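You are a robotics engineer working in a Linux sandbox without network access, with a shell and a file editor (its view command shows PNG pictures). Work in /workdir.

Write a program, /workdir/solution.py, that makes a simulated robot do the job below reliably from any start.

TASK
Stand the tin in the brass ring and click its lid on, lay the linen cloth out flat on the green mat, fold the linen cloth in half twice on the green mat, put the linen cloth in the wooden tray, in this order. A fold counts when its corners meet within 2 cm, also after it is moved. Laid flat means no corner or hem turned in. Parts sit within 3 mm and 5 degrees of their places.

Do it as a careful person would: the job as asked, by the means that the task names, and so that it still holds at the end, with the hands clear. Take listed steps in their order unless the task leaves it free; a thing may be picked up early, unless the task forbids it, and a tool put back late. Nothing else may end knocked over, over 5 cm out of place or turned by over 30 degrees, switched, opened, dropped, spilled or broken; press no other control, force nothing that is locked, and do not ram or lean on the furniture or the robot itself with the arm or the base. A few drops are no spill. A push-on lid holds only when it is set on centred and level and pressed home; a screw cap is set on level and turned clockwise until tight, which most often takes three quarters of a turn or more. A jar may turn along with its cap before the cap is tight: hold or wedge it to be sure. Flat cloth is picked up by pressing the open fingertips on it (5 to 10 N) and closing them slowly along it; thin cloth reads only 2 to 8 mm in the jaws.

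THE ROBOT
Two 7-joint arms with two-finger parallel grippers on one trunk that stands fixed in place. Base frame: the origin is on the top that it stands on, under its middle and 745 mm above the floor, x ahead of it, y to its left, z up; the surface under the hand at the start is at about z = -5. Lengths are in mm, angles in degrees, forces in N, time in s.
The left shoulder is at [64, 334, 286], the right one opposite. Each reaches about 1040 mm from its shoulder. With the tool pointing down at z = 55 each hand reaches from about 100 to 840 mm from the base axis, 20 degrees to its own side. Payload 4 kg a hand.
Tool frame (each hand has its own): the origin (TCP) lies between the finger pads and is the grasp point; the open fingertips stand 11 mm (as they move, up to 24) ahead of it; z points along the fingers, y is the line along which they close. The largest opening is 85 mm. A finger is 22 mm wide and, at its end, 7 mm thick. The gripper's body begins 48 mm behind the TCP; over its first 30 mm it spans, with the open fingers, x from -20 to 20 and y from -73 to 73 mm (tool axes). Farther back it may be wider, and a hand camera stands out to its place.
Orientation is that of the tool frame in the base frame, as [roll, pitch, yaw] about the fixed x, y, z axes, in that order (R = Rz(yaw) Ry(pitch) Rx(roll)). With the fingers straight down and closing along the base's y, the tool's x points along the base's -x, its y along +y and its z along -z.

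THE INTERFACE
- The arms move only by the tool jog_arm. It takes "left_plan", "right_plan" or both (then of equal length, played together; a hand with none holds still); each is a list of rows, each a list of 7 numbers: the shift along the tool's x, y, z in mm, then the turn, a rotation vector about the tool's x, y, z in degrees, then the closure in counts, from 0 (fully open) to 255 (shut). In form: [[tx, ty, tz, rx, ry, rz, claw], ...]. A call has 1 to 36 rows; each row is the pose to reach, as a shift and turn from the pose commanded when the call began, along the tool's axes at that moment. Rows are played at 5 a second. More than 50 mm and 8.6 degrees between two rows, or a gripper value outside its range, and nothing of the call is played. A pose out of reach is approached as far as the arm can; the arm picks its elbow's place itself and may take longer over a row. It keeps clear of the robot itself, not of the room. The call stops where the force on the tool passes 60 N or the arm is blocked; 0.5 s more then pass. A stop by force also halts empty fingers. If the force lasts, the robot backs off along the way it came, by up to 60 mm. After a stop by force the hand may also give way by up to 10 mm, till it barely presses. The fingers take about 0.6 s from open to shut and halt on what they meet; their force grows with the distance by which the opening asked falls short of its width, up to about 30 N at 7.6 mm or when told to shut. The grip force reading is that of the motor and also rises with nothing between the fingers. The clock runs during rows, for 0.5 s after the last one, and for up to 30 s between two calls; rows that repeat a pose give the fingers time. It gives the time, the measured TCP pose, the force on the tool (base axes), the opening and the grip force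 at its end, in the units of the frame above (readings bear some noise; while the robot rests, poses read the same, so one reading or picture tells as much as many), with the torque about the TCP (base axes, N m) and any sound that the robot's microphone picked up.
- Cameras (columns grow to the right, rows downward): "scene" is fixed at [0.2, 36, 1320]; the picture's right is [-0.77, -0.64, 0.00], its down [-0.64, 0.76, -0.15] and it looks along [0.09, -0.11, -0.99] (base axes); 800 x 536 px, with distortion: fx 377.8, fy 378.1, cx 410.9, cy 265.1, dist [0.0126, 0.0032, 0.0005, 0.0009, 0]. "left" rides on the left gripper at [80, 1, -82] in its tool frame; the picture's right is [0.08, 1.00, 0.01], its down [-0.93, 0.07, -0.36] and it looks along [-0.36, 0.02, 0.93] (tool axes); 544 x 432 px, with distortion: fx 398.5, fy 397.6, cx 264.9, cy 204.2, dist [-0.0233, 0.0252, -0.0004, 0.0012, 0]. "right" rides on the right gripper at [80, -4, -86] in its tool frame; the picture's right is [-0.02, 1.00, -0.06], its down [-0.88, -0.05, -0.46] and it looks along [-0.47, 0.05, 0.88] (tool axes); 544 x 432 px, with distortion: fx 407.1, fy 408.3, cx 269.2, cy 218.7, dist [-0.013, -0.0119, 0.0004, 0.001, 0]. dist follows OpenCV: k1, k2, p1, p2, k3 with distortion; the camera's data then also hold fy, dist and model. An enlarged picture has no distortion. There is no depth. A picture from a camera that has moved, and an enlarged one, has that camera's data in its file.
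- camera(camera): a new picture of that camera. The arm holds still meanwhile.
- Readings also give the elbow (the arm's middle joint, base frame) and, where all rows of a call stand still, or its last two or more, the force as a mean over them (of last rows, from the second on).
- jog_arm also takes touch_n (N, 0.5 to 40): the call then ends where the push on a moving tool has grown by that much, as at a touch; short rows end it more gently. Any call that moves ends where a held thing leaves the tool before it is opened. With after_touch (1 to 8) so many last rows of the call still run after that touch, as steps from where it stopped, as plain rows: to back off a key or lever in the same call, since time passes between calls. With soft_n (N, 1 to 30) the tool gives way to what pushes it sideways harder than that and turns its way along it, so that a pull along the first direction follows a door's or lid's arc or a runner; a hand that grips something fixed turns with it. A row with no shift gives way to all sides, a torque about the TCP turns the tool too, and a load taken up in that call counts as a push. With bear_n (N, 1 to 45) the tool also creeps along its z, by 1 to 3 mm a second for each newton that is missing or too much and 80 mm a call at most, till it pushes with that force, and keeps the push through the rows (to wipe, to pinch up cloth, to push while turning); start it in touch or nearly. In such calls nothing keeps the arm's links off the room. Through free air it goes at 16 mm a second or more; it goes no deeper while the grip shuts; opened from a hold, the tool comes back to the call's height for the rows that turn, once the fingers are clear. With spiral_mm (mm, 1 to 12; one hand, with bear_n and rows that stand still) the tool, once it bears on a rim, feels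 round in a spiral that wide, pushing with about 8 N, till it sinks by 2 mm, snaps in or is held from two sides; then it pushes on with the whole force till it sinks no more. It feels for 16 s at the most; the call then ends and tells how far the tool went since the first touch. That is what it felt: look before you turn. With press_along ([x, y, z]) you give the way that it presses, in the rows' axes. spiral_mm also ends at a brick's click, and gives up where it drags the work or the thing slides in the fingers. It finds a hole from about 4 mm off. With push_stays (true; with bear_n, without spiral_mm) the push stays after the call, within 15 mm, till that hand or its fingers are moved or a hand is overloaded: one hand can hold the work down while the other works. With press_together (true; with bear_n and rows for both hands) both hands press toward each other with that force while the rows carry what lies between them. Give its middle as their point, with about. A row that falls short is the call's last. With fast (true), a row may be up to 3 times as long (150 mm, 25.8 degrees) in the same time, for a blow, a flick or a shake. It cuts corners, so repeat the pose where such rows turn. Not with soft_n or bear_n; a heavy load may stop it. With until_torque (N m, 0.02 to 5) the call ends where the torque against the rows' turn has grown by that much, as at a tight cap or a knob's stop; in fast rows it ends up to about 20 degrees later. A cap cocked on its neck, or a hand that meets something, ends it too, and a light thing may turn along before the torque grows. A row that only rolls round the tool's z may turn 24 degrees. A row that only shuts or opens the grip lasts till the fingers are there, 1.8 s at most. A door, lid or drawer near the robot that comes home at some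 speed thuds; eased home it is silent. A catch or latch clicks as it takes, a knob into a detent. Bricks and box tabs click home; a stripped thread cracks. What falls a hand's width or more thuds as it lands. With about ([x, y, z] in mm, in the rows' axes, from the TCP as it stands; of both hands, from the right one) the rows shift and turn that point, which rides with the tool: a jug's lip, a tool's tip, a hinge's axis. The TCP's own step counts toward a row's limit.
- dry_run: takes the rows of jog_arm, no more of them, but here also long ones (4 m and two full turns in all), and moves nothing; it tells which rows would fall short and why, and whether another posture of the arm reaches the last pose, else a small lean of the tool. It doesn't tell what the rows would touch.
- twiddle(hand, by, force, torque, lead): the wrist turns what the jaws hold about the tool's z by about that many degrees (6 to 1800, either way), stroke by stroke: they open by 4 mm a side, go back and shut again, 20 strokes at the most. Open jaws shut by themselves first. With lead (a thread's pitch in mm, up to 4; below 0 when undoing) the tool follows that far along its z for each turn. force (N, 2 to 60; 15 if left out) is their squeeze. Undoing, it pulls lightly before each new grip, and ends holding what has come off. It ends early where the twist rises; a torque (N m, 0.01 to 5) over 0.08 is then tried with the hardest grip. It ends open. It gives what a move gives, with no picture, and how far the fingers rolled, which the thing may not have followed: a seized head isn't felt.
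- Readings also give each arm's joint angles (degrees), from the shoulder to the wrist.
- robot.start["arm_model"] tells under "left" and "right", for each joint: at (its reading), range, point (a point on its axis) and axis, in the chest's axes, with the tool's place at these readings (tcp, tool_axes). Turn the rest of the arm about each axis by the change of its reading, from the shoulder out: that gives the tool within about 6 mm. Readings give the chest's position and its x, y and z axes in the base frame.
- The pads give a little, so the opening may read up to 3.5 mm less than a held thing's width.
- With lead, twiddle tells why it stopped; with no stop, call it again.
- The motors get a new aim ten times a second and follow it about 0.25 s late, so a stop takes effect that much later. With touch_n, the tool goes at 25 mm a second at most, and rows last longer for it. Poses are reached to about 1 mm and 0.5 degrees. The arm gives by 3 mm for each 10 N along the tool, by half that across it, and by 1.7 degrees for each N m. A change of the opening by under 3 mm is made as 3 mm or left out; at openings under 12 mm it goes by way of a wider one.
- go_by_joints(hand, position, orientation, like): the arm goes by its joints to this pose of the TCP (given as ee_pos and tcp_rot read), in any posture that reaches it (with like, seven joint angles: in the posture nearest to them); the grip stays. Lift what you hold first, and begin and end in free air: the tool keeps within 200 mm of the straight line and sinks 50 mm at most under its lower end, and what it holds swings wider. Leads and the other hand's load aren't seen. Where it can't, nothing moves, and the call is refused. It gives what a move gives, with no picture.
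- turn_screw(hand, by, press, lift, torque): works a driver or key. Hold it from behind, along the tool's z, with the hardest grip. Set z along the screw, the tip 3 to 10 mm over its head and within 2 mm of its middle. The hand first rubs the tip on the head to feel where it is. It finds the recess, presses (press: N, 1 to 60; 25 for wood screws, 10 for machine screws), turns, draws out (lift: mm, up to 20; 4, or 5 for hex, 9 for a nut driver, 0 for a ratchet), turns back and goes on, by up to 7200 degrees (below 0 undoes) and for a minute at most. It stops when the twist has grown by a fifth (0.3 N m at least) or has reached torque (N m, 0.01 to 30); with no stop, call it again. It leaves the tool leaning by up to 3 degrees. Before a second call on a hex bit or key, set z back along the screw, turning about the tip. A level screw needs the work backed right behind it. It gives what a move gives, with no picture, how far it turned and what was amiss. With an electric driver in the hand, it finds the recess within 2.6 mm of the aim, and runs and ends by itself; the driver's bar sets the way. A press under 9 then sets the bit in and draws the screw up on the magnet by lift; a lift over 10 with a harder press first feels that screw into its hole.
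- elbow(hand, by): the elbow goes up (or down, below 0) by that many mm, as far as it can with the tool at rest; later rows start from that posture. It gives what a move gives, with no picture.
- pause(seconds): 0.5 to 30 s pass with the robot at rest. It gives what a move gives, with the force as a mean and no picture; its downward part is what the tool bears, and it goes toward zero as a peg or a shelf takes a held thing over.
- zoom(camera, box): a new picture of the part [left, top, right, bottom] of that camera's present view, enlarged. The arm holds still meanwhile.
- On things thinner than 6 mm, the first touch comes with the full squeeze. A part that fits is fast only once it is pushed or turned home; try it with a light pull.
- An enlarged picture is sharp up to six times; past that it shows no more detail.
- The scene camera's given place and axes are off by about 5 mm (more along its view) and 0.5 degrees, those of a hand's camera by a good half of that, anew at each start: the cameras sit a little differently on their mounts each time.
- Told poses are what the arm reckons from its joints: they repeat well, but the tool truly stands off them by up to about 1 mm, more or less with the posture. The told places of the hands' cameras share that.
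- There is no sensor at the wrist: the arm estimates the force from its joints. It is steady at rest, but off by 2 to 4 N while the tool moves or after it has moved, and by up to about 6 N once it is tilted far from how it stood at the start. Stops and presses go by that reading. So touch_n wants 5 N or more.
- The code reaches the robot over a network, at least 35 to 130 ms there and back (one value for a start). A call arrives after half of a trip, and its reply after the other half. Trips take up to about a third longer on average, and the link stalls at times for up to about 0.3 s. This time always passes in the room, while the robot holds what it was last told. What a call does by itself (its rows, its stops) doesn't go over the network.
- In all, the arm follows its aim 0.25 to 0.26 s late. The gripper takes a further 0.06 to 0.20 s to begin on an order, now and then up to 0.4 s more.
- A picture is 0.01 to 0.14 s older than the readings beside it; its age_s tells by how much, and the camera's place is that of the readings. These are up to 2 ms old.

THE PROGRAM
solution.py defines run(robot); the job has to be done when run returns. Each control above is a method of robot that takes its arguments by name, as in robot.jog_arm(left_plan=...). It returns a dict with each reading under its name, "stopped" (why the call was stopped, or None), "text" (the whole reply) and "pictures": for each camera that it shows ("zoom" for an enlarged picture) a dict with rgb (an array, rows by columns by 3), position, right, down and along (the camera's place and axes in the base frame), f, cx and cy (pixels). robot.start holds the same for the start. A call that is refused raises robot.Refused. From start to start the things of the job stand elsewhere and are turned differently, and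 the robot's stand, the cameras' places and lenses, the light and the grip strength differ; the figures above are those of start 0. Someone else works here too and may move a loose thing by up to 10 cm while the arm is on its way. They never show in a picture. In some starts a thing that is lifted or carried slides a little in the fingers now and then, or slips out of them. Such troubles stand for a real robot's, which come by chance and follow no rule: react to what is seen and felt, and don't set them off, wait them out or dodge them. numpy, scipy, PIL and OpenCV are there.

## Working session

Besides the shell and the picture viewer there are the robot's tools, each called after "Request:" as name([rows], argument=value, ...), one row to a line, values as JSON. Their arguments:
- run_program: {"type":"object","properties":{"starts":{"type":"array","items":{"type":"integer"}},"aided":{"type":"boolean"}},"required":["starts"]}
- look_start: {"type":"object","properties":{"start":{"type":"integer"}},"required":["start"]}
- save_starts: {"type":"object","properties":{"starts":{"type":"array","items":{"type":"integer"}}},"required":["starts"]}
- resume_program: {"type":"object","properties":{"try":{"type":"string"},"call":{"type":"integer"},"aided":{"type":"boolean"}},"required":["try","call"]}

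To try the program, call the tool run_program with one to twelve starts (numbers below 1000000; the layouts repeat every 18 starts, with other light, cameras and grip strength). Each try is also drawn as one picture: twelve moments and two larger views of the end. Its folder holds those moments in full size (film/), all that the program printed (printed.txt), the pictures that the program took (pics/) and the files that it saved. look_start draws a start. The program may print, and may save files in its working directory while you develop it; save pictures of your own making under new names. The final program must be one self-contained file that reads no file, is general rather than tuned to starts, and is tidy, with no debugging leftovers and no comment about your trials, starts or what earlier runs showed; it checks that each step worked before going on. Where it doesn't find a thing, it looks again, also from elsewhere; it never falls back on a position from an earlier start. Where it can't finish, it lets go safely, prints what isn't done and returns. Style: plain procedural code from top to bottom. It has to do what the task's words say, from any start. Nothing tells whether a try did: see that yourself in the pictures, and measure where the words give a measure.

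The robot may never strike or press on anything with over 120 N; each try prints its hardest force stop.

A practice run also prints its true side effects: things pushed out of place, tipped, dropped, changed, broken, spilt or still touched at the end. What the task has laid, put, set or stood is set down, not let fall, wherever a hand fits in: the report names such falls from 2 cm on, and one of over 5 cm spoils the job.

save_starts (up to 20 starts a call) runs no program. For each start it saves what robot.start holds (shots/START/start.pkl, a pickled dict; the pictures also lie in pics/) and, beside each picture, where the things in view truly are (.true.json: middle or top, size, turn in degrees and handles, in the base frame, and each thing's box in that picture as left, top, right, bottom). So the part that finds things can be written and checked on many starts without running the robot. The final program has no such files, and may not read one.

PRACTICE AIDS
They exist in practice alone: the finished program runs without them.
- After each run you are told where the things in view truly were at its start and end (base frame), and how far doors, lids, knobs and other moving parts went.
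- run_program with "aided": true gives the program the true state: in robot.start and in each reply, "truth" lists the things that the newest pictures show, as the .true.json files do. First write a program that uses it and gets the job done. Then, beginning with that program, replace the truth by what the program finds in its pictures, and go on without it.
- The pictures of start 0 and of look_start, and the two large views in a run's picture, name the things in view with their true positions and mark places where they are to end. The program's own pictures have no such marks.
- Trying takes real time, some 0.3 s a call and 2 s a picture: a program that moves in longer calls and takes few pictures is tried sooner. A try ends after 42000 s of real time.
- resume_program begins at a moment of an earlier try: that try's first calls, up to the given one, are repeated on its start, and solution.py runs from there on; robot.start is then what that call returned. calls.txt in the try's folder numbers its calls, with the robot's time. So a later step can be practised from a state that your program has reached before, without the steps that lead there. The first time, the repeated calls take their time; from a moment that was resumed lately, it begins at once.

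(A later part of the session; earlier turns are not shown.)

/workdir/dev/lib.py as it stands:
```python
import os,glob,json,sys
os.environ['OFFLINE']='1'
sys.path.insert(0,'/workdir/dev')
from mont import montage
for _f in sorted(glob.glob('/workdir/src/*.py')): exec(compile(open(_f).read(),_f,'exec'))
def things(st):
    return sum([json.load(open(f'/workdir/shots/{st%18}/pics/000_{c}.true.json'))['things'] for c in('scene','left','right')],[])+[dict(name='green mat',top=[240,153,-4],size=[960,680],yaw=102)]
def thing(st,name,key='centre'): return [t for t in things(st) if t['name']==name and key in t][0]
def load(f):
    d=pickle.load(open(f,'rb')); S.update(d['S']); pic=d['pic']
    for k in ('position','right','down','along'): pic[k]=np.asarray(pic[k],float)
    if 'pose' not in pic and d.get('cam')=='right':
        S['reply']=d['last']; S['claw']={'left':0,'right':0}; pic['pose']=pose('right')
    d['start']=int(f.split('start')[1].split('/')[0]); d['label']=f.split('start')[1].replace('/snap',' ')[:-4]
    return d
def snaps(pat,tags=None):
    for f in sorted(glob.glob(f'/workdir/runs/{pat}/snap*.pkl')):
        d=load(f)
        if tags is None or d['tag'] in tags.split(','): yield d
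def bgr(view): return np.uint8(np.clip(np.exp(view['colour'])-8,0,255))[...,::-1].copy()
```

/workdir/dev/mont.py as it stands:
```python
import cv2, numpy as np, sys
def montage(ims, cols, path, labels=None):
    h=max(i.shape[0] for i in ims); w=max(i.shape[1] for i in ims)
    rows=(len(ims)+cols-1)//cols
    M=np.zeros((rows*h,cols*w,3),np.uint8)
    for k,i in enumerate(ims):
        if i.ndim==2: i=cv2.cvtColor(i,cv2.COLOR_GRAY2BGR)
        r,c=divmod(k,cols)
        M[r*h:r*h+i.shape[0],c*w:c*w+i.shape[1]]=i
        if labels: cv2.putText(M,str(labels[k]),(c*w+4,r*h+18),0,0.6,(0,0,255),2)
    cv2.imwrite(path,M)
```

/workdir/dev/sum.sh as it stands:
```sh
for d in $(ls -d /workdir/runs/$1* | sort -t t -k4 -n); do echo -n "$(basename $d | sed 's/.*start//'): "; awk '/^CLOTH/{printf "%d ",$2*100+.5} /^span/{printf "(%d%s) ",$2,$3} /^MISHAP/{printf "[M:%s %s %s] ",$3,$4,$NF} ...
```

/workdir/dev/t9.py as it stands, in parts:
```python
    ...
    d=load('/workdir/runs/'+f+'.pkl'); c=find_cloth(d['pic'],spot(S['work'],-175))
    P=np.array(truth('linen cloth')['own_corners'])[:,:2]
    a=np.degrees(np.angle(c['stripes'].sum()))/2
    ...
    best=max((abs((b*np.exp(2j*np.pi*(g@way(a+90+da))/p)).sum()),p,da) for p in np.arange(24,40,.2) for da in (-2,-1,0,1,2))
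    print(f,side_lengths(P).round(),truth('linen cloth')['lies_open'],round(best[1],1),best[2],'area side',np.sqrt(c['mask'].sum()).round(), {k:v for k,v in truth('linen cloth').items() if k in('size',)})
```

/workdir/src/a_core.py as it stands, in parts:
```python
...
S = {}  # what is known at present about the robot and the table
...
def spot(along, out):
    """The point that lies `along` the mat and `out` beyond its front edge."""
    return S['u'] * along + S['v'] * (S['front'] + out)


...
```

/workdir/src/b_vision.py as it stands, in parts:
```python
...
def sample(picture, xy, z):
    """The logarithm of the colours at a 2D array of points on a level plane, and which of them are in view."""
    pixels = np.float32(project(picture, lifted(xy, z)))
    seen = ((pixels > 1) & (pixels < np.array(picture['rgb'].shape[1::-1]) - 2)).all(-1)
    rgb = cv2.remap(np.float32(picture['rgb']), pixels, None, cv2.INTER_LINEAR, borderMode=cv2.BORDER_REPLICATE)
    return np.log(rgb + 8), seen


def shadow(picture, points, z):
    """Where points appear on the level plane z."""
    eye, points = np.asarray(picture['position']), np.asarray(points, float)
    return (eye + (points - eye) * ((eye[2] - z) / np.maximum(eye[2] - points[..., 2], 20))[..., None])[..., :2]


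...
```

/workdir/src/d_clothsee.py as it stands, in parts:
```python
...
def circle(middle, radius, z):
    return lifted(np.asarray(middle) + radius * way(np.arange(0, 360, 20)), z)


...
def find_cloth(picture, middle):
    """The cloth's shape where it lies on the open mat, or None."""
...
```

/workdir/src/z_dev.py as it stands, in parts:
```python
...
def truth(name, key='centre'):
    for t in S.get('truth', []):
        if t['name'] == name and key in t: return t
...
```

Request:
run_program(starts=[36,37,38,39,40,41,42,43,44,45,46,48], aided=true)

```text
start 36: the program ran to its end; ended at 637 s after 248 calls; force stops 0; side effects: none; picture: runs/026_start36/film.png
truly, at the start (base frame, mm): wooden tray middle [666.0, -292.0, 7.0], turned 144.0 degrees; wax tin middle [653.0, -318.0, 16.0], turned 144.0 degrees; tin lid middle [590.0, -261.0, 7.0], turned 144.0 degrees; linen cloth middle [444.0, -433.0, 14.0], its own corners [[457.0, -403.0, -5.0], [445.0, -303.0, 8.0], [365.0, -499.0, -5.0], [478.0, -511.0, -5.0]], 28% lying open; green mat top [101.0, -75.0, -5.0], turned 139.0 degrees; wooden tray top [635.0, -269.0, 1.0], turned 144.0 degrees; letter i block middle [655.0, -537.0, 6.0], turned 164.0 degrees; wooden reglet middle [666.0, -614.0, 6.0], turned 139.0 degrees; metal furniture bar middle [660.0, -664.0, 6.0], turned 141.0 degrees
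truly, at the end (base frame, mm): wooden tray middle [671.0, -288.0, 7.0], turned 145.0 degrees; wax tin middle [746.0, -365.0, 16.0], turned 161.0 degrees; tin lid middle [746.0, -365.0, 27.0], turned 144.0 degrees; linen cloth middle [372.0, -10.0, 1.0], its own corners [[341.0, 103.0, -4.0], [349.0, 98.0, -5.0], [474.0, 58.0, 1.0], [443.0, 87.0, 0.0]], 30% lying open; green mat top [101.0, -75.0, -5.0], turned 139.0 degrees; wooden tray top [640.0, -266.0, 1.0], turned 145.0 degrees

start 37: the program ran to its end; ended at 874 s after 353 calls; force stops 0; side effects: none; picture: runs/026_start37/film.png
truly, at the start (base frame, mm): wooden tray middle [588.0, -295.0, 5.0], turned 134.0 degrees; wax tin middle [569.0, -322.0, 15.0], turned 134.0 degrees; tin lid middle [515.0, -250.0, 5.0], turned 134.0 degrees; linen cloth middle [436.0, -510.0, 15.0], its own corners [[452.0, -484.0, -7.0], [451.0, -386.0, -3.0], [346.0, -565.0, -7.0], [467.0, -601.0, 3.0]], 27% lying open; green mat top [59.0, -36.0, -7.0], turned 134.0 degrees; wooden tray top [559.0, -265.0, -1.0], turned 134.0 degrees; spring quoin middle [434.0, -676.0, 10.0], turned 157.0 degrees; metal furniture bar middle [499.0, -657.0, 3.0], turned 127.0 degrees; letter i block middle [555.0, -537.0, 4.0], turned 110.0 degrees; wooden reglet middle [590.0, -638.0, 3.0], turned 151.0 degrees; star block middle [653.0, -540.0, 3.0], turned 112.0 degrees; letter b block middle [705.0, -620.0, 4.0], turned 158.0 degrees; type chase middle [703.0, -791.0, 5.0], turned 146.0 degrees
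truly, at the end (base frame, mm): wooden tray middle [588.0, -295.0, 5.0], turned 134.0 degrees; wax tin middle [651.0, -393.0, 15.0], turned 134.0 degrees; tin lid middle [651.0, -393.0, 27.0], turned 134.0 degrees; linen cloth middle [304.0, -88.0, -6.0], its own corners [[540.0, -108.0, -7.0], [294.0, -298.0, 5.0], [70.0, -67.0, -7.0], [326.0, 139.0, 6.0]], 99% lying open; wooden tray top [560.0, -266.0, -1.0], turned 134.0 degrees; letter i block middle [555.0, -537.0, 4.0], turned 110.0 degrees; spring quoin middle [434.0, -676.0, 10.0], turned 157.0 degrees; metal furniture bar middle [499.0, -657.0, 3.0], turned 127.0 degrees; star block middle [653.0, -540.0, 3.0], turned 112.0 degrees

start 38: the program ran to its end; ended at 781 s after 325 calls; force stops 0; side effects: none; picture: runs/026_start38/film.png
truly, at the start (base frame, mm): wooden tray middle [629.0, -328.0, 6.0], turned 125.0 degrees; wax tin middle [607.0, -351.0, 16.0], turned 125.0 degrees; tin lid middle [564.0, -272.0, 6.0], turned 125.0 degrees; linen cloth middle [491.0, -532.0, 14.0], its own corners [[518.0, -520.0, -6.0], [517.0, -413.0, 9.0], [377.0, -573.0, -6.0], [513.0, -598.0, -6.0]], 25% lying open; green mat top [139.0, -99.0, -7.0], turned 132.0 degrees; wooden tray top [606.0, -294.0, 0.0], turned 125.0 degrees; letter i block middle [626.0, -632.0, 4.0], turned 113.0 degrees; metal furniture bar middle [547.0, -702.0, 4.0], turned 148.0 degrees; star block middle [717.0, -612.0, 5.0], turned 105.0 degrees; wooden reglet middle [659.0, -722.0, 3.0], turned 111.0 degrees; spring quoin middle [534.0, -799.0, 11.0], turned 86.0 degrees; letter b block middle [749.0, -675.0, 5.0], turned 112.0 degrees
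truly, at the end (base frame, mm): wooden tray middle [631.0, -329.0, 6.0], turned 126.0 degrees; wax tin middle [680.0, -434.0, 16.0], turned 126.0 degrees; tin lid middle [680.0, -434.0, 28.0], turned 126.0 degrees; linen cloth middle [340.0, -92.0, -5.0], its own corners [[344.0, 136.0, -6.0], [113.0, -86.0, -5.0], [330.0, -330.0, -4.0], [560.0, -93.0, -6.0]], 97% lying open; green mat top [139.0, -99.0, -7.0], turned 132.0 degrees; wooden tray top [607.0, -296.0, 0.0], turned 126.0 degrees

start 39: the program ran to its end; ended at 588 s after 239 calls; force stops 0; side effects: none; picture: runs/026_start39/film.png
truly, at the start (base frame, mm): wooden tray middle [683.0, -161.0, 8.0], turned 149.0 degrees; wax tin middle [672.0, -189.0, 17.0], turned 149.0 degrees; tin lid middle [604.0, -136.0, 8.0], turned 149.0 degrees; linen cloth middle [493.0, -361.0, 17.0], its own corners [[508.0, -340.0, -4.0], [500.0, -236.0, 10.0], [395.0, -400.0, -4.0], [558.0, -458.0, -4.0]], 27% lying open; green mat top [123.0, -26.0, -4.0], turned 145.0 degrees; wooden tray top [650.0, -141.0, 2.0], turned 149.0 degrees; wooden reglet middle [724.0, -490.0, 5.0], turned 164.0 degrees; letter i block middle [726.0, -385.0, 7.0], turned 137.0 degrees; spring quoin middle [674.0, -645.0, 13.0], turned 141.0 degrees
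truly, at the end (base frame, mm): wooden tray middle [683.0, -161.0, 8.0], turned 149.0 degrees; wax tin middle [765.0, -234.0, 17.0], turned 149.0 degrees; tin lid middle [765.0, -234.0, 29.0], turned 148.0 degrees; linen cloth middle [381.0, 72.0, -1.0], its own corners [[332.0, 183.0, -4.0], [338.0, 179.0, -3.0], [466.0, 161.0, -2.0], [482.0, 156.0, -4.0]], 32% lying open; green mat top [123.0, -26.0, -4.0], turned 145.0 degrees; wooden tray top [650.0, -141.0, 2.0], turned 149.0 degrees

start 40: the program ran to its end; ended at 599 s after 247 calls; force stops 0; side effects: none; picture: runs/026_start40/film.png
truly, at the start (base frame, mm): wooden tray middle [644.0, -445.0, 6.0], turned 128.0 degrees; wax tin middle [623.0, -469.0, 16.0], turned 128.0 degrees; tin lid middle [576.0, -392.0, 6.0], turned 128.0 degrees; linen cloth middle [450.0, -635.0, 16.0], its own corners [[475.0, -615.0, -6.0], [486.0, -520.0, 1.0], [343.0, -680.0, -6.0], [489.0, -713.0, -6.0]], 25% lying open; green mat top [128.0, -130.0, -6.0], turned 129.0 degrees; wooden tray top [619.0, -413.0, 0.0], turned 128.0 degrees; letter i block middle [558.0, -634.0, 5.0], turned 102.0 degrees; metal furniture bar middle [517.0, -777.0, 4.0], turned 118.0 degrees; star block middle [663.0, -690.0, 4.0], turned 137.0 degrees; wooden reglet middle [627.0, -799.0, 4.0], turned 130.0 degrees; spring quoin middle [460.0, -862.0, 10.0], turned 130.0 degrees
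truly, at the end (base frame, mm): wooden tray middle [647.0, -443.0, 6.0], turned 130.0 degrees; wax tin middle [704.0, -544.0, 16.0], turned 148.0 degrees; tin lid middle [704.0, -544.0, 28.0], turned 129.0 degrees; linen cloth middle [432.0, -106.0, -14.0], its own corners [[221.0, -73.0, -3.0], [423.0, -298.0, 31.0], [614.0, -167.0, -71.0], [412.0, 75.0, -88.0]], 74% lying open; green mat top [128.0, -130.0, -6.0], turned 129.0 degrees; wooden tray top [621.0, -412.0, 0.0], turned 130.0 degrees

start 41: the program ran to its end; ended at 593 s after 240 calls; force stops 0; side effects: none; picture: runs/026_start41/film.png
truly, at the start (base frame, mm): wooden tray middle [606.0, -463.0, 4.0], turned 131.0 degrees; wax tin middle [588.0, -484.0, 12.0], turned 131.0 degrees; tin lid middle [543.0, -418.0, 4.0], turned 131.0 degrees; linen cloth middle [386.0, -655.0, 11.0], its own corners [[420.0, -635.0, -7.0], [411.0, -532.0, 19.0], [271.0, -677.0, -7.0], [414.0, -756.0, -7.0]], 27% lying open; green mat top [107.0, -165.0, -7.0], turned 130.0 degrees; wooden tray top [583.0, -435.0, -1.0], turned 131.0 degrees; letter i block middle [561.0, -643.0, 5.0], turned 159.0 degrees; wooden reglet middle [545.0, -732.0, 3.0], turned 156.0 degrees; star block middle [664.0, -702.0, 5.0], turned 172.0 degrees; metal furniture bar middle [556.0, -835.0, 3.0], turned 139.0 degrees
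truly, at the end (base frame, mm): wooden tray middle [606.0, -463.0, 4.0], turned 131.0 degrees; tin lid middle [658.0, -551.0, 23.0], turned 130.0 degrees; linen cloth middle [359.0, -112.0, -2.0], its own corners [[354.0, 0.0, -7.0], [348.0, 2.0, -5.0], [442.0, -26.0, -7.0], [447.0, -35.0, -7.0]], 29% lying open; green mat top [107.0, -165.0, -7.0], turned 130.0 degrees; wooden tray top [583.0, -435.0, -1.0], turned 131.0 degrees

start 42: the program ran to its end; ended at 706 s after 273 calls; force stops 0; side effects: none; picture: runs/026_start42/film.png
truly, at the start (base frame, mm): wooden tray middle [743.0, -280.0, 4.0], turned 138.0 degrees; wax tin middle [726.0, -307.0, 13.0], turned 138.0 degrees; tin lid middle [669.0, -240.0, 4.0], turned 138.0 degrees; linen cloth middle [573.0, -529.0, 10.0], its own corners [[606.0, -514.0, -8.0], [633.0, -403.0, 8.0], [483.0, -568.0, -8.0], [584.0, -673.0, -8.0]], 30% lying open; green mat top [176.0, -103.0, -8.0], turned 142.0 degrees; wooden tray top [714.0, -254.0, -2.0], turned 138.0 degrees
truly, at the end (base frame, mm): wooden tray middle [743.0, -280.0, 4.0], turned 138.0 degrees; wax tin middle [810.0, -370.0, 13.0], turned 138.0 degrees; tin lid middle [810.0, -370.0, 26.0], turned 138.0 degrees; linen cloth middle [388.0, 25.0, -2.0], its own corners [[526.0, 73.0, -8.0], [324.0, 136.0, -8.0], [344.0, 147.0, -5.0], [515.0, 86.0, -8.0]], 33% lying open; green mat top [176.0, -103.0, -8.0], turned 142.0 degrees; wooden tray top [714.0, -254.0, -2.0], turned 138.0 degrees

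start 43: the program ran to its end; ended at 816 s after 347 calls; force stops 0; side effects: none; picture: runs/026_start43/film.png
truly, at the start (base frame, mm): wooden tray middle [578.0, -338.0, 10.0], turned 135.0 degrees; wax tin middle [560.0, -363.0, 19.0], turned 135.0 degrees; tin lid middle [508.0, -296.0, 10.0], turned 135.0 degrees; linen cloth middle [355.0, -462.0, 21.0], its own corners [[385.0, -455.0, -1.0], [392.0, -357.0, -1.0], [260.0, -506.0, -1.0], [355.0, -572.0, -1.0]], 27% lying open; green mat top [57.0, -70.0, -2.0], turned 132.0 degrees; wooden tray top [551.0, -311.0, 4.0], turned 135.0 degrees; metal furniture bar middle [500.0, -695.0, 8.0], turned 121.0 degrees; spring quoin middle [438.0, -757.0, 16.0], turned 88.0 degrees; wooden reglet middle [560.0, -661.0, 8.0], turned 144.0 degrees; letter i block middle [577.0, -566.0, 9.0], turned 169.0 degrees; star block middle [604.0, -628.0, 9.0], turned 132.0 degrees; letter b block middle [674.0, -620.0, 10.0], turned 157.0 degrees
truly, at the end (base frame, mm): wooden tray middle [578.0, -338.0, 10.0], turned 135.0 degrees; wax tin middle [640.0, -428.0, 19.0], turned 135.0 degrees; tin lid middle [640.0, -428.0, 31.0], turned 135.0 degrees; linen cloth middle [302.0, -114.0, 0.0], its own corners [[308.0, 122.0, 3.0], [69.0, -103.0, -1.0], [292.0, -349.0, 1.0], [528.0, -117.0, -1.0]], 98% lying open; wooden tray top [551.0, -311.0, 4.0], turned 135.0 degrees; letter i block middle [577.0, -566.0, 9.0], turned 169.0 degrees; metal furniture bar middle [500.0, -695.0, 8.0], turned 121.0 degrees; wooden reglet middle [560.0, -661.0, 8.0], turned 144.0 degrees; star block middle [604.0, -628.0, 9.0], turned 132.0 degrees

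start 44: the program ran to its end; ended at 584 s after 235 calls; force stops 0; side effects: linen is still touched; picture: runs/026_start44/film.png
truly, at the start (base frame, mm): wooden tray middle [542.0, -462.0, 7.0], turned 127.0 degrees; wax tin middle [521.0, -484.0, 16.0], turned 127.0 degrees; tin lid middle [478.0, -411.0, 7.0], turned 127.0 degrees; linen cloth middle [301.0, -586.0, 16.0], its own corners [[329.0, -569.0, -4.0], [347.0, -467.0, 3.0], [199.0, -608.0, -4.0], [257.0, -715.0, -4.0]], 31% lying open; green mat top [81.0, -131.0, -5.0], turned 123.0 degrees; wooden tray top [518.0, -432.0, 2.0], turned 127.0 degrees; letter i block middle [512.0, -685.0, 6.0], turned 83.0 degrees; star block middle [597.0, -746.0, 8.0], turned 101.0 degrees; wooden reglet middle [528.0, -824.0, 6.0], turned 87.0 degrees; letter b block middle [624.0, -809.0, 7.0], turned 102.0 degrees; metal furniture bar middle [440.0, -854.0, 5.0], turned 121.0 degrees; spring quoin middle [371.0, -851.0, 12.0], turned 109.0 degrees
truly, at the end (base frame, mm): wooden tray middle [543.0, -456.0, 7.0], turned 126.0 degrees; wax tin middle [590.0, -553.0, 16.0], turned 135.0 degrees; tin lid middle [590.0, -553.0, 28.0], turned 128.0 degrees; linen cloth middle [252.0, -248.0, 74.0], its own corners [[181.0, -289.0, -4.0], [193.0, -294.0, -4.0], [325.0, -230.0, -4.0], [329.0, -239.0, -4.0]], 15% lying open; green mat top [81.0, -131.0, -5.0], turned 123.0 degrees; wooden tray top [521.0, -425.0, 2.0], turned 126.0 degrees

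start 45: the program ran to its end; ended at 764 s after 323 calls; force stops 0; side effects: none; picture: runs/026_start45/film.png
truly, at the start (base frame, mm): wooden tray middle [583.0, -450.0, 11.0], turned 124.0 degrees; wax tin middle [561.0, -471.0, 20.0], turned 124.0 degrees; tin lid middle [521.0, -395.0, 11.0], turned 124.0 degrees; linen cloth middle [360.0, -578.0, 18.0], its own corners [[377.0, -555.0, -1.0], [400.0, -478.0, -1.0], [245.0, -593.0, -1.0], [384.0, -677.0, -1.0]], 26% lying open; green mat top [123.0, -92.0, -1.0], turned 121.0 degrees; wooden tray top [561.0, -418.0, 5.0], turned 124.0 degrees; letter i block middle [476.0, -680.0, 10.0], turned 83.0 degrees; star block middle [550.0, -692.0, 10.0], turned 92.0 degrees; wooden reglet middle [507.0, -781.0, 10.0], turned 116.0 degrees
truly, at the end (base frame, mm): wooden tray middle [583.0, -450.0, 11.0], turned 124.0 degrees; wax tin middle [627.0, -552.0, 20.0], turned 123.0 degrees; tin lid middle [627.0, -552.0, 32.0], turned 123.0 degrees; linen cloth middle [446.0, -133.0, -12.0], its own corners [[438.0, 51.0, -81.0], [232.0, -78.0, 0.0], [399.0, -359.0, -1.0], [601.0, -220.0, -80.0]], 76% lying open; green mat top [123.0, -92.0, -1.0], turned 121.0 degrees; wooden tray top [561.0, -419.0, 5.0], turned 124.0 degrees

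start 46: the program ran to its end; ended at 792 s after 317 calls; force stops 0; side effects: none; picture: runs/026_start46/film.png
truly, at the start (base frame, mm): wooden tray middle [495.0, -425.0, 12.0], turned 128.0 degrees; wax tin middle [474.0, -448.0, 21.0], turned 128.0 degrees; tin lid middle [428.0, -372.0, 12.0], turned 128.0 degrees; linen cloth middle [251.0, -601.0, 22.0], its own corners [[280.0, -612.0, 0.0], [328.0, -511.0, 14.0], [150.0, -623.0, 0.0], [274.0, -681.0, 0.0]], 23% lying open; green mat top [24.0, -88.0, -1.0], turned 123.0 degrees; wooden tray top [471.0, -394.0, 6.0], turned 128.0 degrees; letter i block middle [406.0, -662.0, 11.0], turned 155.0 degrees; star block middle [501.0, -706.0, 11.0], turned 101.0 degrees; wooden reglet middle [387.0, -722.0, 9.0], turned 147.0 degrees; metal furniture bar middle [405.0, -821.0, 9.0], turned 116.0 degrees
truly, at the end (base frame, mm): wooden tray middle [494.0, -425.0, 12.0], turned 127.0 degrees; wax tin middle [546.0, -527.0, 21.0], turned 128.0 degrees; tin lid middle [546.0, -527.0, 33.0], turned 127.0 degrees; linen cloth middle [246.0, -183.0, 2.0], its own corners [[428.0, -199.0, 1.0], [236.0, -322.0, 1.0], [84.0, -95.0, 12.0], [295.0, 37.0, 2.0]], 75% lying open; green mat top [24.0, -88.0, -1.0], turned 123.0 degrees; letter i block middle [406.0, -662.0, 11.0], turned 155.0 degrees; wooden reglet middle [387.0, -722.0, 9.0], turned 147.0 degrees; star block middle [501.0, -706.0, 11.0], turned 101.0 degrees

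start 48: the program ran to its end; ended at 527 s after 213 calls; force stops 0; side effects: linen is still touched; picture: runs/026_start48/film.png
truly, at the start (base frame, mm): wooden tray middle [540.0, -444.0, 5.0], turned 124.0 degrees; wax tin middle [518.0, -465.0, 14.0], turned 124.0 degrees; tin lid middle [478.0, -388.0, 5.0], turned 124.0 degrees; linen cloth middle [331.0, -637.0, 13.0], its own corners [[353.0, -601.0, -6.0], [351.0, -508.0, 10.0], [254.0, -707.0, 6.0], [360.0, -739.0, -6.0]], 28% lying open; green mat top [35.0, -116.0, -7.0], turned 128.0 degrees; wooden tray top [518.0, -412.0, -1.0], turned 124.0 degrees; letter i block middle [470.0, -654.0, 5.0], turned 130.0 degrees; metal furniture bar middle [431.0, -726.0, 3.0], turned 118.0 degrees
truly, at the end (base frame, mm): wooden tray middle [540.0, -444.0, 5.0], turned 124.0 degrees; wax tin middle [585.0, -544.0, 14.0], turned 125.0 degrees; tin lid middle [585.0, -544.0, 26.0], turned 124.0 degrees; linen cloth middle [251.0, -252.0, 71.0], its own corners [[316.0, -223.0, -6.0], [197.0, -326.0, -5.0], [188.0, -333.0, -6.0], [328.0, -229.0, -6.0]], 18% lying open; green mat top [35.0, -116.0, -7.0], turned 128.0 degrees; wooden tray top [518.0, -412.0, -1.0], turned 124.0 degrees
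```

```bash
cd /workdir; sh dev/sum.sh 026
```

```text
36: tin lid spiral 28 F 37 (240g) 78 (311O) 75 PB 95 (299I) 98 (308I) 98 FOLD1 51 47 w=1.6 45 FOLD2 30 t=636 rt=1177
37: tin lid 27 F 30 (270g) 26 (230g) 36 (239g) 54 (285g) 86 (274g) 86 (307I) 95 (288I) 97 (305I) 98 (289g) 89 (285I) 100 (308I) <<<run_path>.GiveUp: the cloth would not lie flat>> t=873 rt=1748
38: tin lid 25 F 39 SLIP (393g) 32 PI 37 F [M:fingers got cloth] 38 F 31 (243g) 63 (202g) 77 (289O) 79 PB 95 (310I) 97 (309I) 98 (307I) <<<run_path>.GiveUp: the cloth would not lie flat>> t=780 rt=1440
39: tin lid 27 F 38 (258g) 69 (265g) 82 (306O) 82 PB 100 PB 100 FOLD1 51 48 w=2.8 45 FOLD2 32 t=587 rt=1147
40: tin lid spiral 25 PI 25 PI 25 PI 25 PI 25 PI 25 PI 25 PI 25 PI 25 PI 25 F 34 (295g) 67 (308O) <<<run_path>.GiveUp: the cloth would not lie flat>> t=599 rt=813
41: tin lid 27 F 33 (313g) 38 (286g) 60 (297O) 78 PB 98 PB 98 FOLD1 51 47 w=2.3 46 FOLD2 29 t=592 rt=1138
42: tin lid 30 F [M:fingers got cloth] 31 F 31 F 31 (311g) 41 (311g) 72 (316O) 78 PB 98 PB 98 FOLD1 50 46 w=2.0 46 FOLD2 33 t=705 rt=1327
43: tin lid 27 F 31 (301g) 47 (228g) 72 (288O) 77 PB 94 (314I) 97 (315I) 95 (310I) 96 (316I) 96 (310I) 98 (315I) 96 (308I) <<<run_path>.GiveUp: the cloth would not lie flat>> t=815 rt=1527
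44: tin SLIP tin spiral lid spiral 31 F 36 (345g) 56 (315O) 76 PB 97 (314I) 100 FOLD1 51 31 w=0.0 31 <<<run_path>.Mishap: the cloth slipped out of a hand>> t=584 rt=1118
45: tin lid 26 F 23 (213g) 40 (277g) 83 (305O) 75 PB 98 PB 98 (298I) 99 (289I) 99 PB 98 (305I) 98 PB 99 (314O) <<<run_path>.GiveUp: the cloth would not lie flat>> t=764 rt=1339
46: tin spiral lid 23 F 35 (253g) 52 (265g) 48 (189g) 53 (247g) 74 (274g) 75 (267g) 73 (296O) 72 PB 91 (283I) 82 (261g) 74 (271g) <<<run_path>.GiveUp: the cloth would not lie flat>> t=792 rt=1585
48: tin lid 28 F 31 (278g) 75 (304O) 71 PB 90 (316I) 96 FOLD1 49 38 w=0.0 37 <<<run_path>.Mishap: the cloth slipped out of a hand>> t=526 rt=1027
```

```bash
cd /workdir; for s in 36 37 38 39 41 42 43 44 45 46 48; do echo -n "$s: "; awk '/^CLOTH/{o=$2;t=$4} /^   seen/{if(o>.89){gsub(/\.0/,"");gsub(/[\[\],]/,""); printf "%s(top%s) %s/%s/%s/%s w%s b%s h%s | ",o,t,$2,$3,$4,$5,$7,$9,$11}}' runs/026_start$s/log.txt; echo; done; cd dev; python3 cl_view.py '026_start37,026_start38,026_start43,026_start45' 4 -4: 215
```

```text
36: 0.95(top28) 335/324/326/344 w10 b9.5 h0 | 0.98(top11) 342/344/329/337 w2.9 b4.4 h0 | 0.98(top12) 336/343/344/336 w4.5 b3 h0 | 
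37: 0.95(top23) 311/344/337/336 w10.8 b6.1 h0 | 0.97(top18) 340/338/316/338 w19.3 b24 h0 | 0.98(top20) 337/342/336/333 w9.9 b14.9 h0 | 1.0(top14) 341/338/335/335 w13.7 b13.2 h0 | 
38: 0.95(top10) 335/330/333/335 w5.7 b7.1 h0 | 0.97(top10) 338/343/335/331 w4 b6.1 h0 | 0.98(top10) 338/342/333/333 w4.4 b5.9 h0 | 
39: 1.0(top5) 344/340/341/338 w3.9 b3.7 h217 | 1.0(top5) 345/340/340/336 w4.1 b3.2 h0 | 
41: 0.98(top6) 342/339/341/341 w6.7 b4.2 h336 | 0.98(top6) 342/341/343/340 w6.7 b5.1 h0 | 
42: 0.98(top8) 337/334/339/338 w5.8 b4 h91 | 0.98(top8) 337/336/339/338 w5.7 b4.1 h0 | 
43: 0.94(top13) 337/329/331/334 w7.9 b6.9 h0 | 0.97(top10) 337/344/330/332 w4.6 b6 h0 | 0.95(top10) 335/344/332/332 w4.9 b6.6 h0 | 0.96(top10) 336/341/335/335 w4.9 b6.5 h0 | 0.96(top10) 337/344/335/331 w4.6 b5.9 h0 | 0.98(top10) 335/344/332/335 w5.3 b6.3 h0 | 0.96(top10) 335/345/332/336 w5.6 b6.4 h0 | 
44: 0.97(top9) 331/326/334/342 w8.5 b7.7 h0 | 1.0(top7) 334/342/336/341 w4.4 b4.8 h0 | 
45: 0.98(top13) 360/432/383/195 w100.1 b46.5 h371 | 0.98(top13) 334/337/341/338 w5.3 b4.5 h60 | 0.99(top6) 340/339/338/334 w7.2 b10.2 h34 | 0.99(top8) 351/350/351/314 w45.7 b7.7 h415 | 0.98(top8) 343/339/341/334 w4.7 b5.2 h54 | 0.98(top9) 381/439/367/192 w101.2 b55 h365 | 0.99(top9) 334/338/341/340 w6.9 b3.5 h45 | 
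46: 0.91(top12) 344/304/337/304 w3.6 b4.9 h0 | 
48: 0.9(top16) 323/318/325/340 w6.7 b8.9 h0 | 0.96(top10) 336/339/326/335 w6 b5 h0 | 
```

View /workdir/out/m1.png

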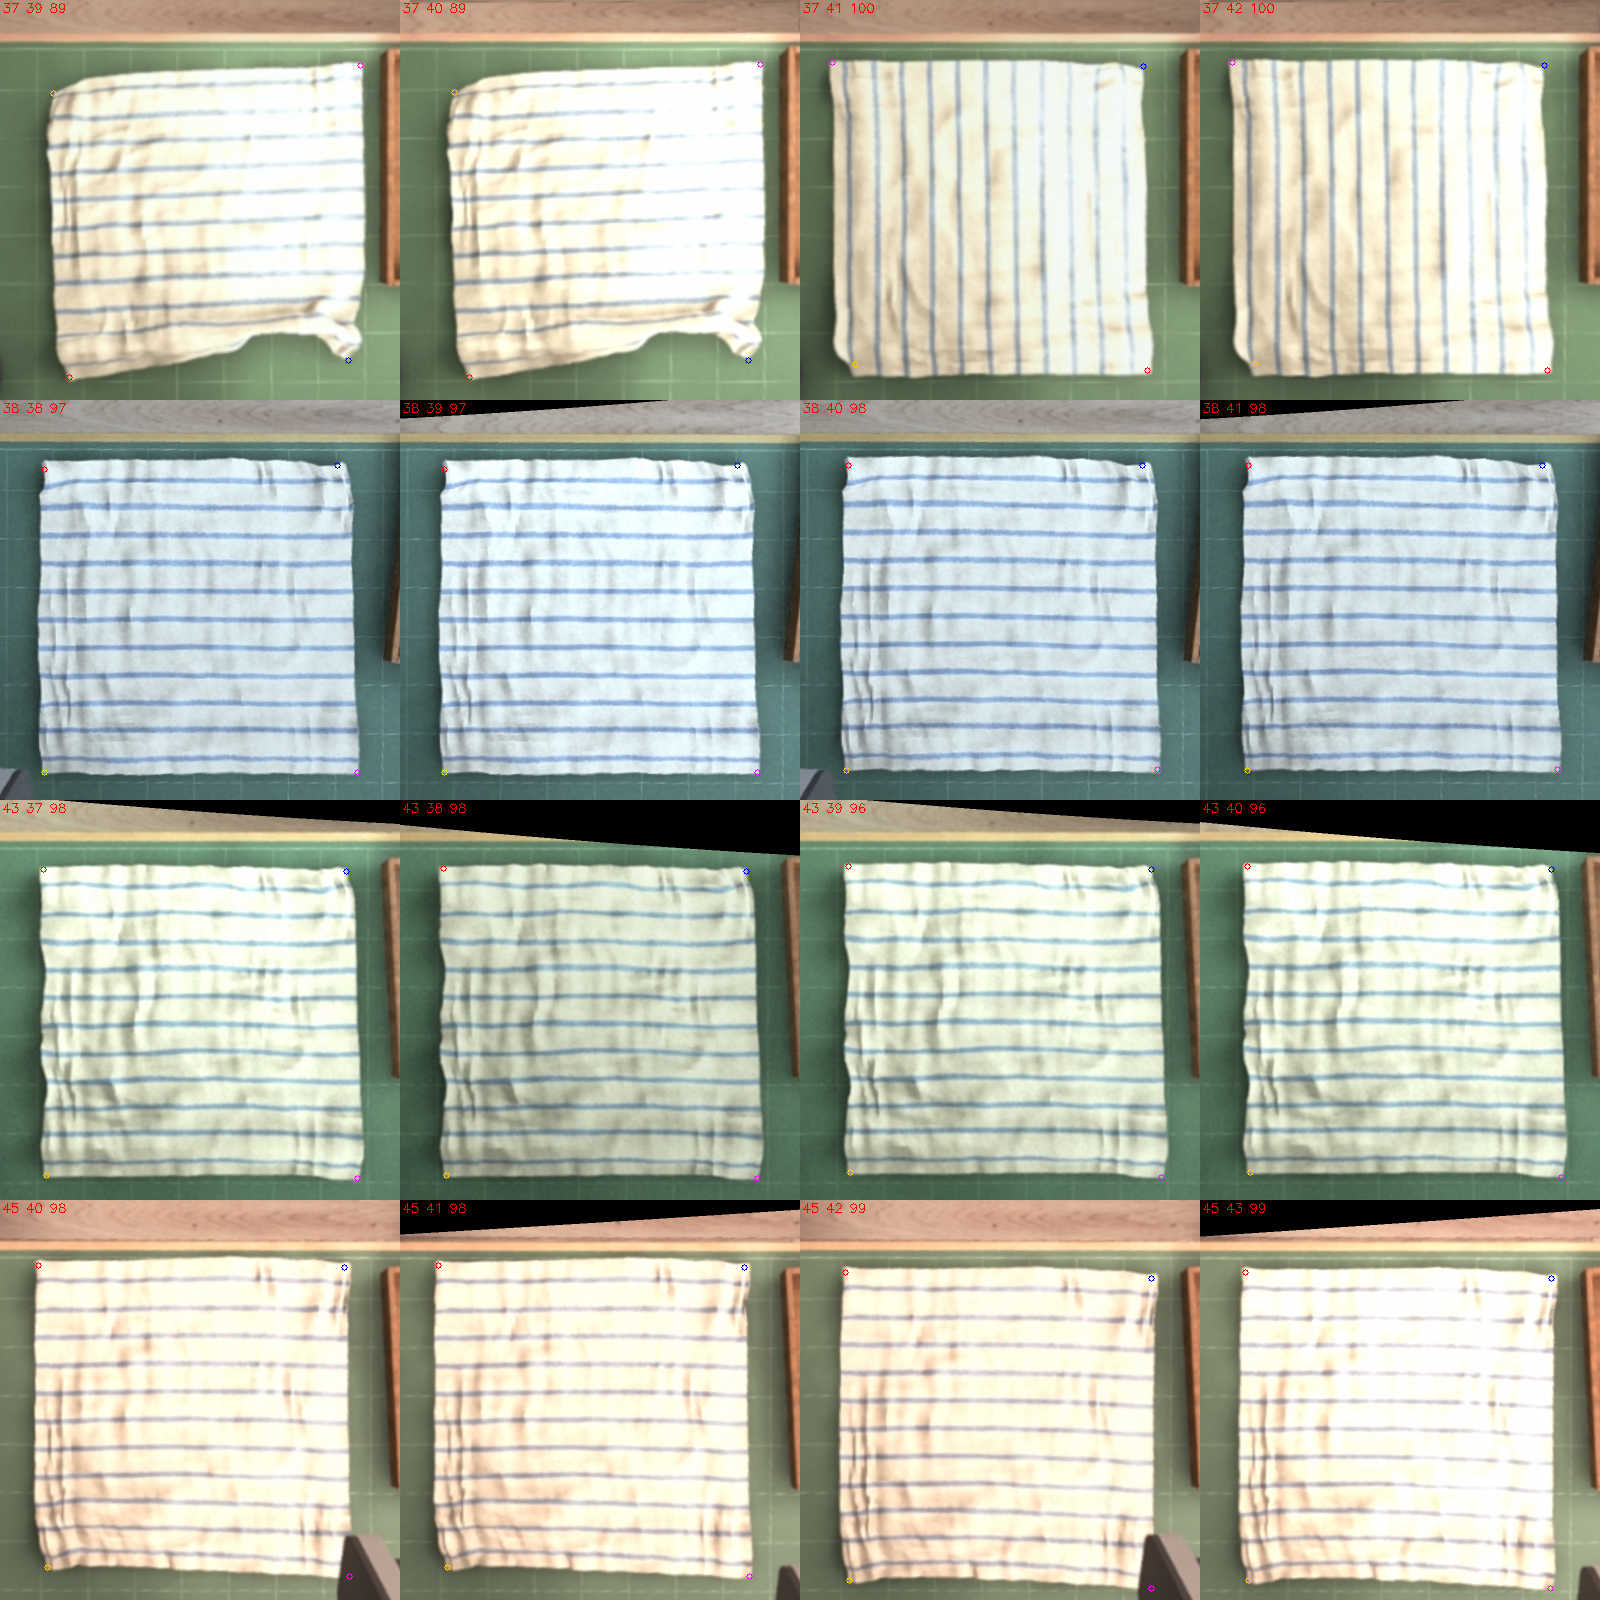

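```bash
cd /workdir/dev; cat > cl_view.py <<'E'
import os; os.environ['QUIET']='1'
from lib import *
# usage: cl_view.py 'pattern[@lo:hi],...' cols [lo:hi per run] [half]; env TAGS, EDGE=1 draws found outline, ALL=1 keeps repeated looks
pat,cols=sys.argv[1],int(sys.argv[2]); half=float(sys.argv[4]) if len(sys.argv)>4 else 270
W=int(os.environ.get('WIDE',1600))//cols; ims=[];lab=[]
for p in pat.split(','):
  p,_,rng=p.partition('@'); sl=slice(*[int(x) if x else None for x in (rng or (sys.argv[3] if len(sys.argv)>3 else ':')).split(':')])
  for r in sorted(glob.glob('/workdir/runs/'+p),key=lambda r:(r.split('_start')[0],int(r.split('start')[1]))):
    fs=[]; last=None
    for f in sorted(glob.glob(r+'/snap*.pkl'),key=lambda f:int(f.split('snap')[1][:-4])):
        d=pickle.load(open(f,'rb'))
        if d['tag'] in os.environ.get('TAGS','cloth').split(','):
            if last is not None and d['call']-last<=3 and not os.environ.get('ALL'): fs.pop()
            fs.append(f); last=d['call']
    for f in fs[sl]:
        d=load(f); pic=d['pic']; t=np.linspace(-half,half,2*W)
        c=S['bay'][0] if d['tag']=='bay' else spot(S['work'],-170 if half>190 else -half+25)
        G=c+t[None,:,None]*-S['u']+t[:,None,None]*-S['v']
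        col,seen=sample(pic,G,S['z0']); im=cv2.resize(np.uint8(np.clip(np.exp(col)-8,0,255))[...,::-1]*seen[...,None],(W,W),interpolation=cv2.INTER_AREA)
        px=lambda p:(int(W/2-(p-c)@S['u']*W/2/half),int(W/2-(p-c)@S['v']*W/2/half))
        T=truth('linen cloth')
        for k,p in enumerate(T['own_corners'] if T else []):
            cv2.circle(im,px(shadow(pic,p,S['z0'])),3,[(0,0,255),(0,140,255),(255,0,255),(255,0,0)][k],1)
        if os.environ.get('EDGE'):
            cl=find_cloth(pic,spot(S['work'],-175))
            if cl:
                for p,h in zip(cl['edge'][::2],cl['hidden'][::2]): cv2.circle(im,px(p),0,(0,0,255) if h else (0,0,0),1)
        cv2.putText(im,d['label']+(' %.0f'%(100*T['lies_open']) if T else ''),(2,12),0,.42,(0,0,255),1)
        ims.append(im)
montage(ims,cols,'/workdir/out/m1.png')
E
EDGE=1 python3 cl_view.py '026_start37@1:10,026_start40@0:1,026_start45@4:6,026_start38@1:4,026_start46@1:12,026_start42@1:4' 6 : 270
```

```text
(no output)
```

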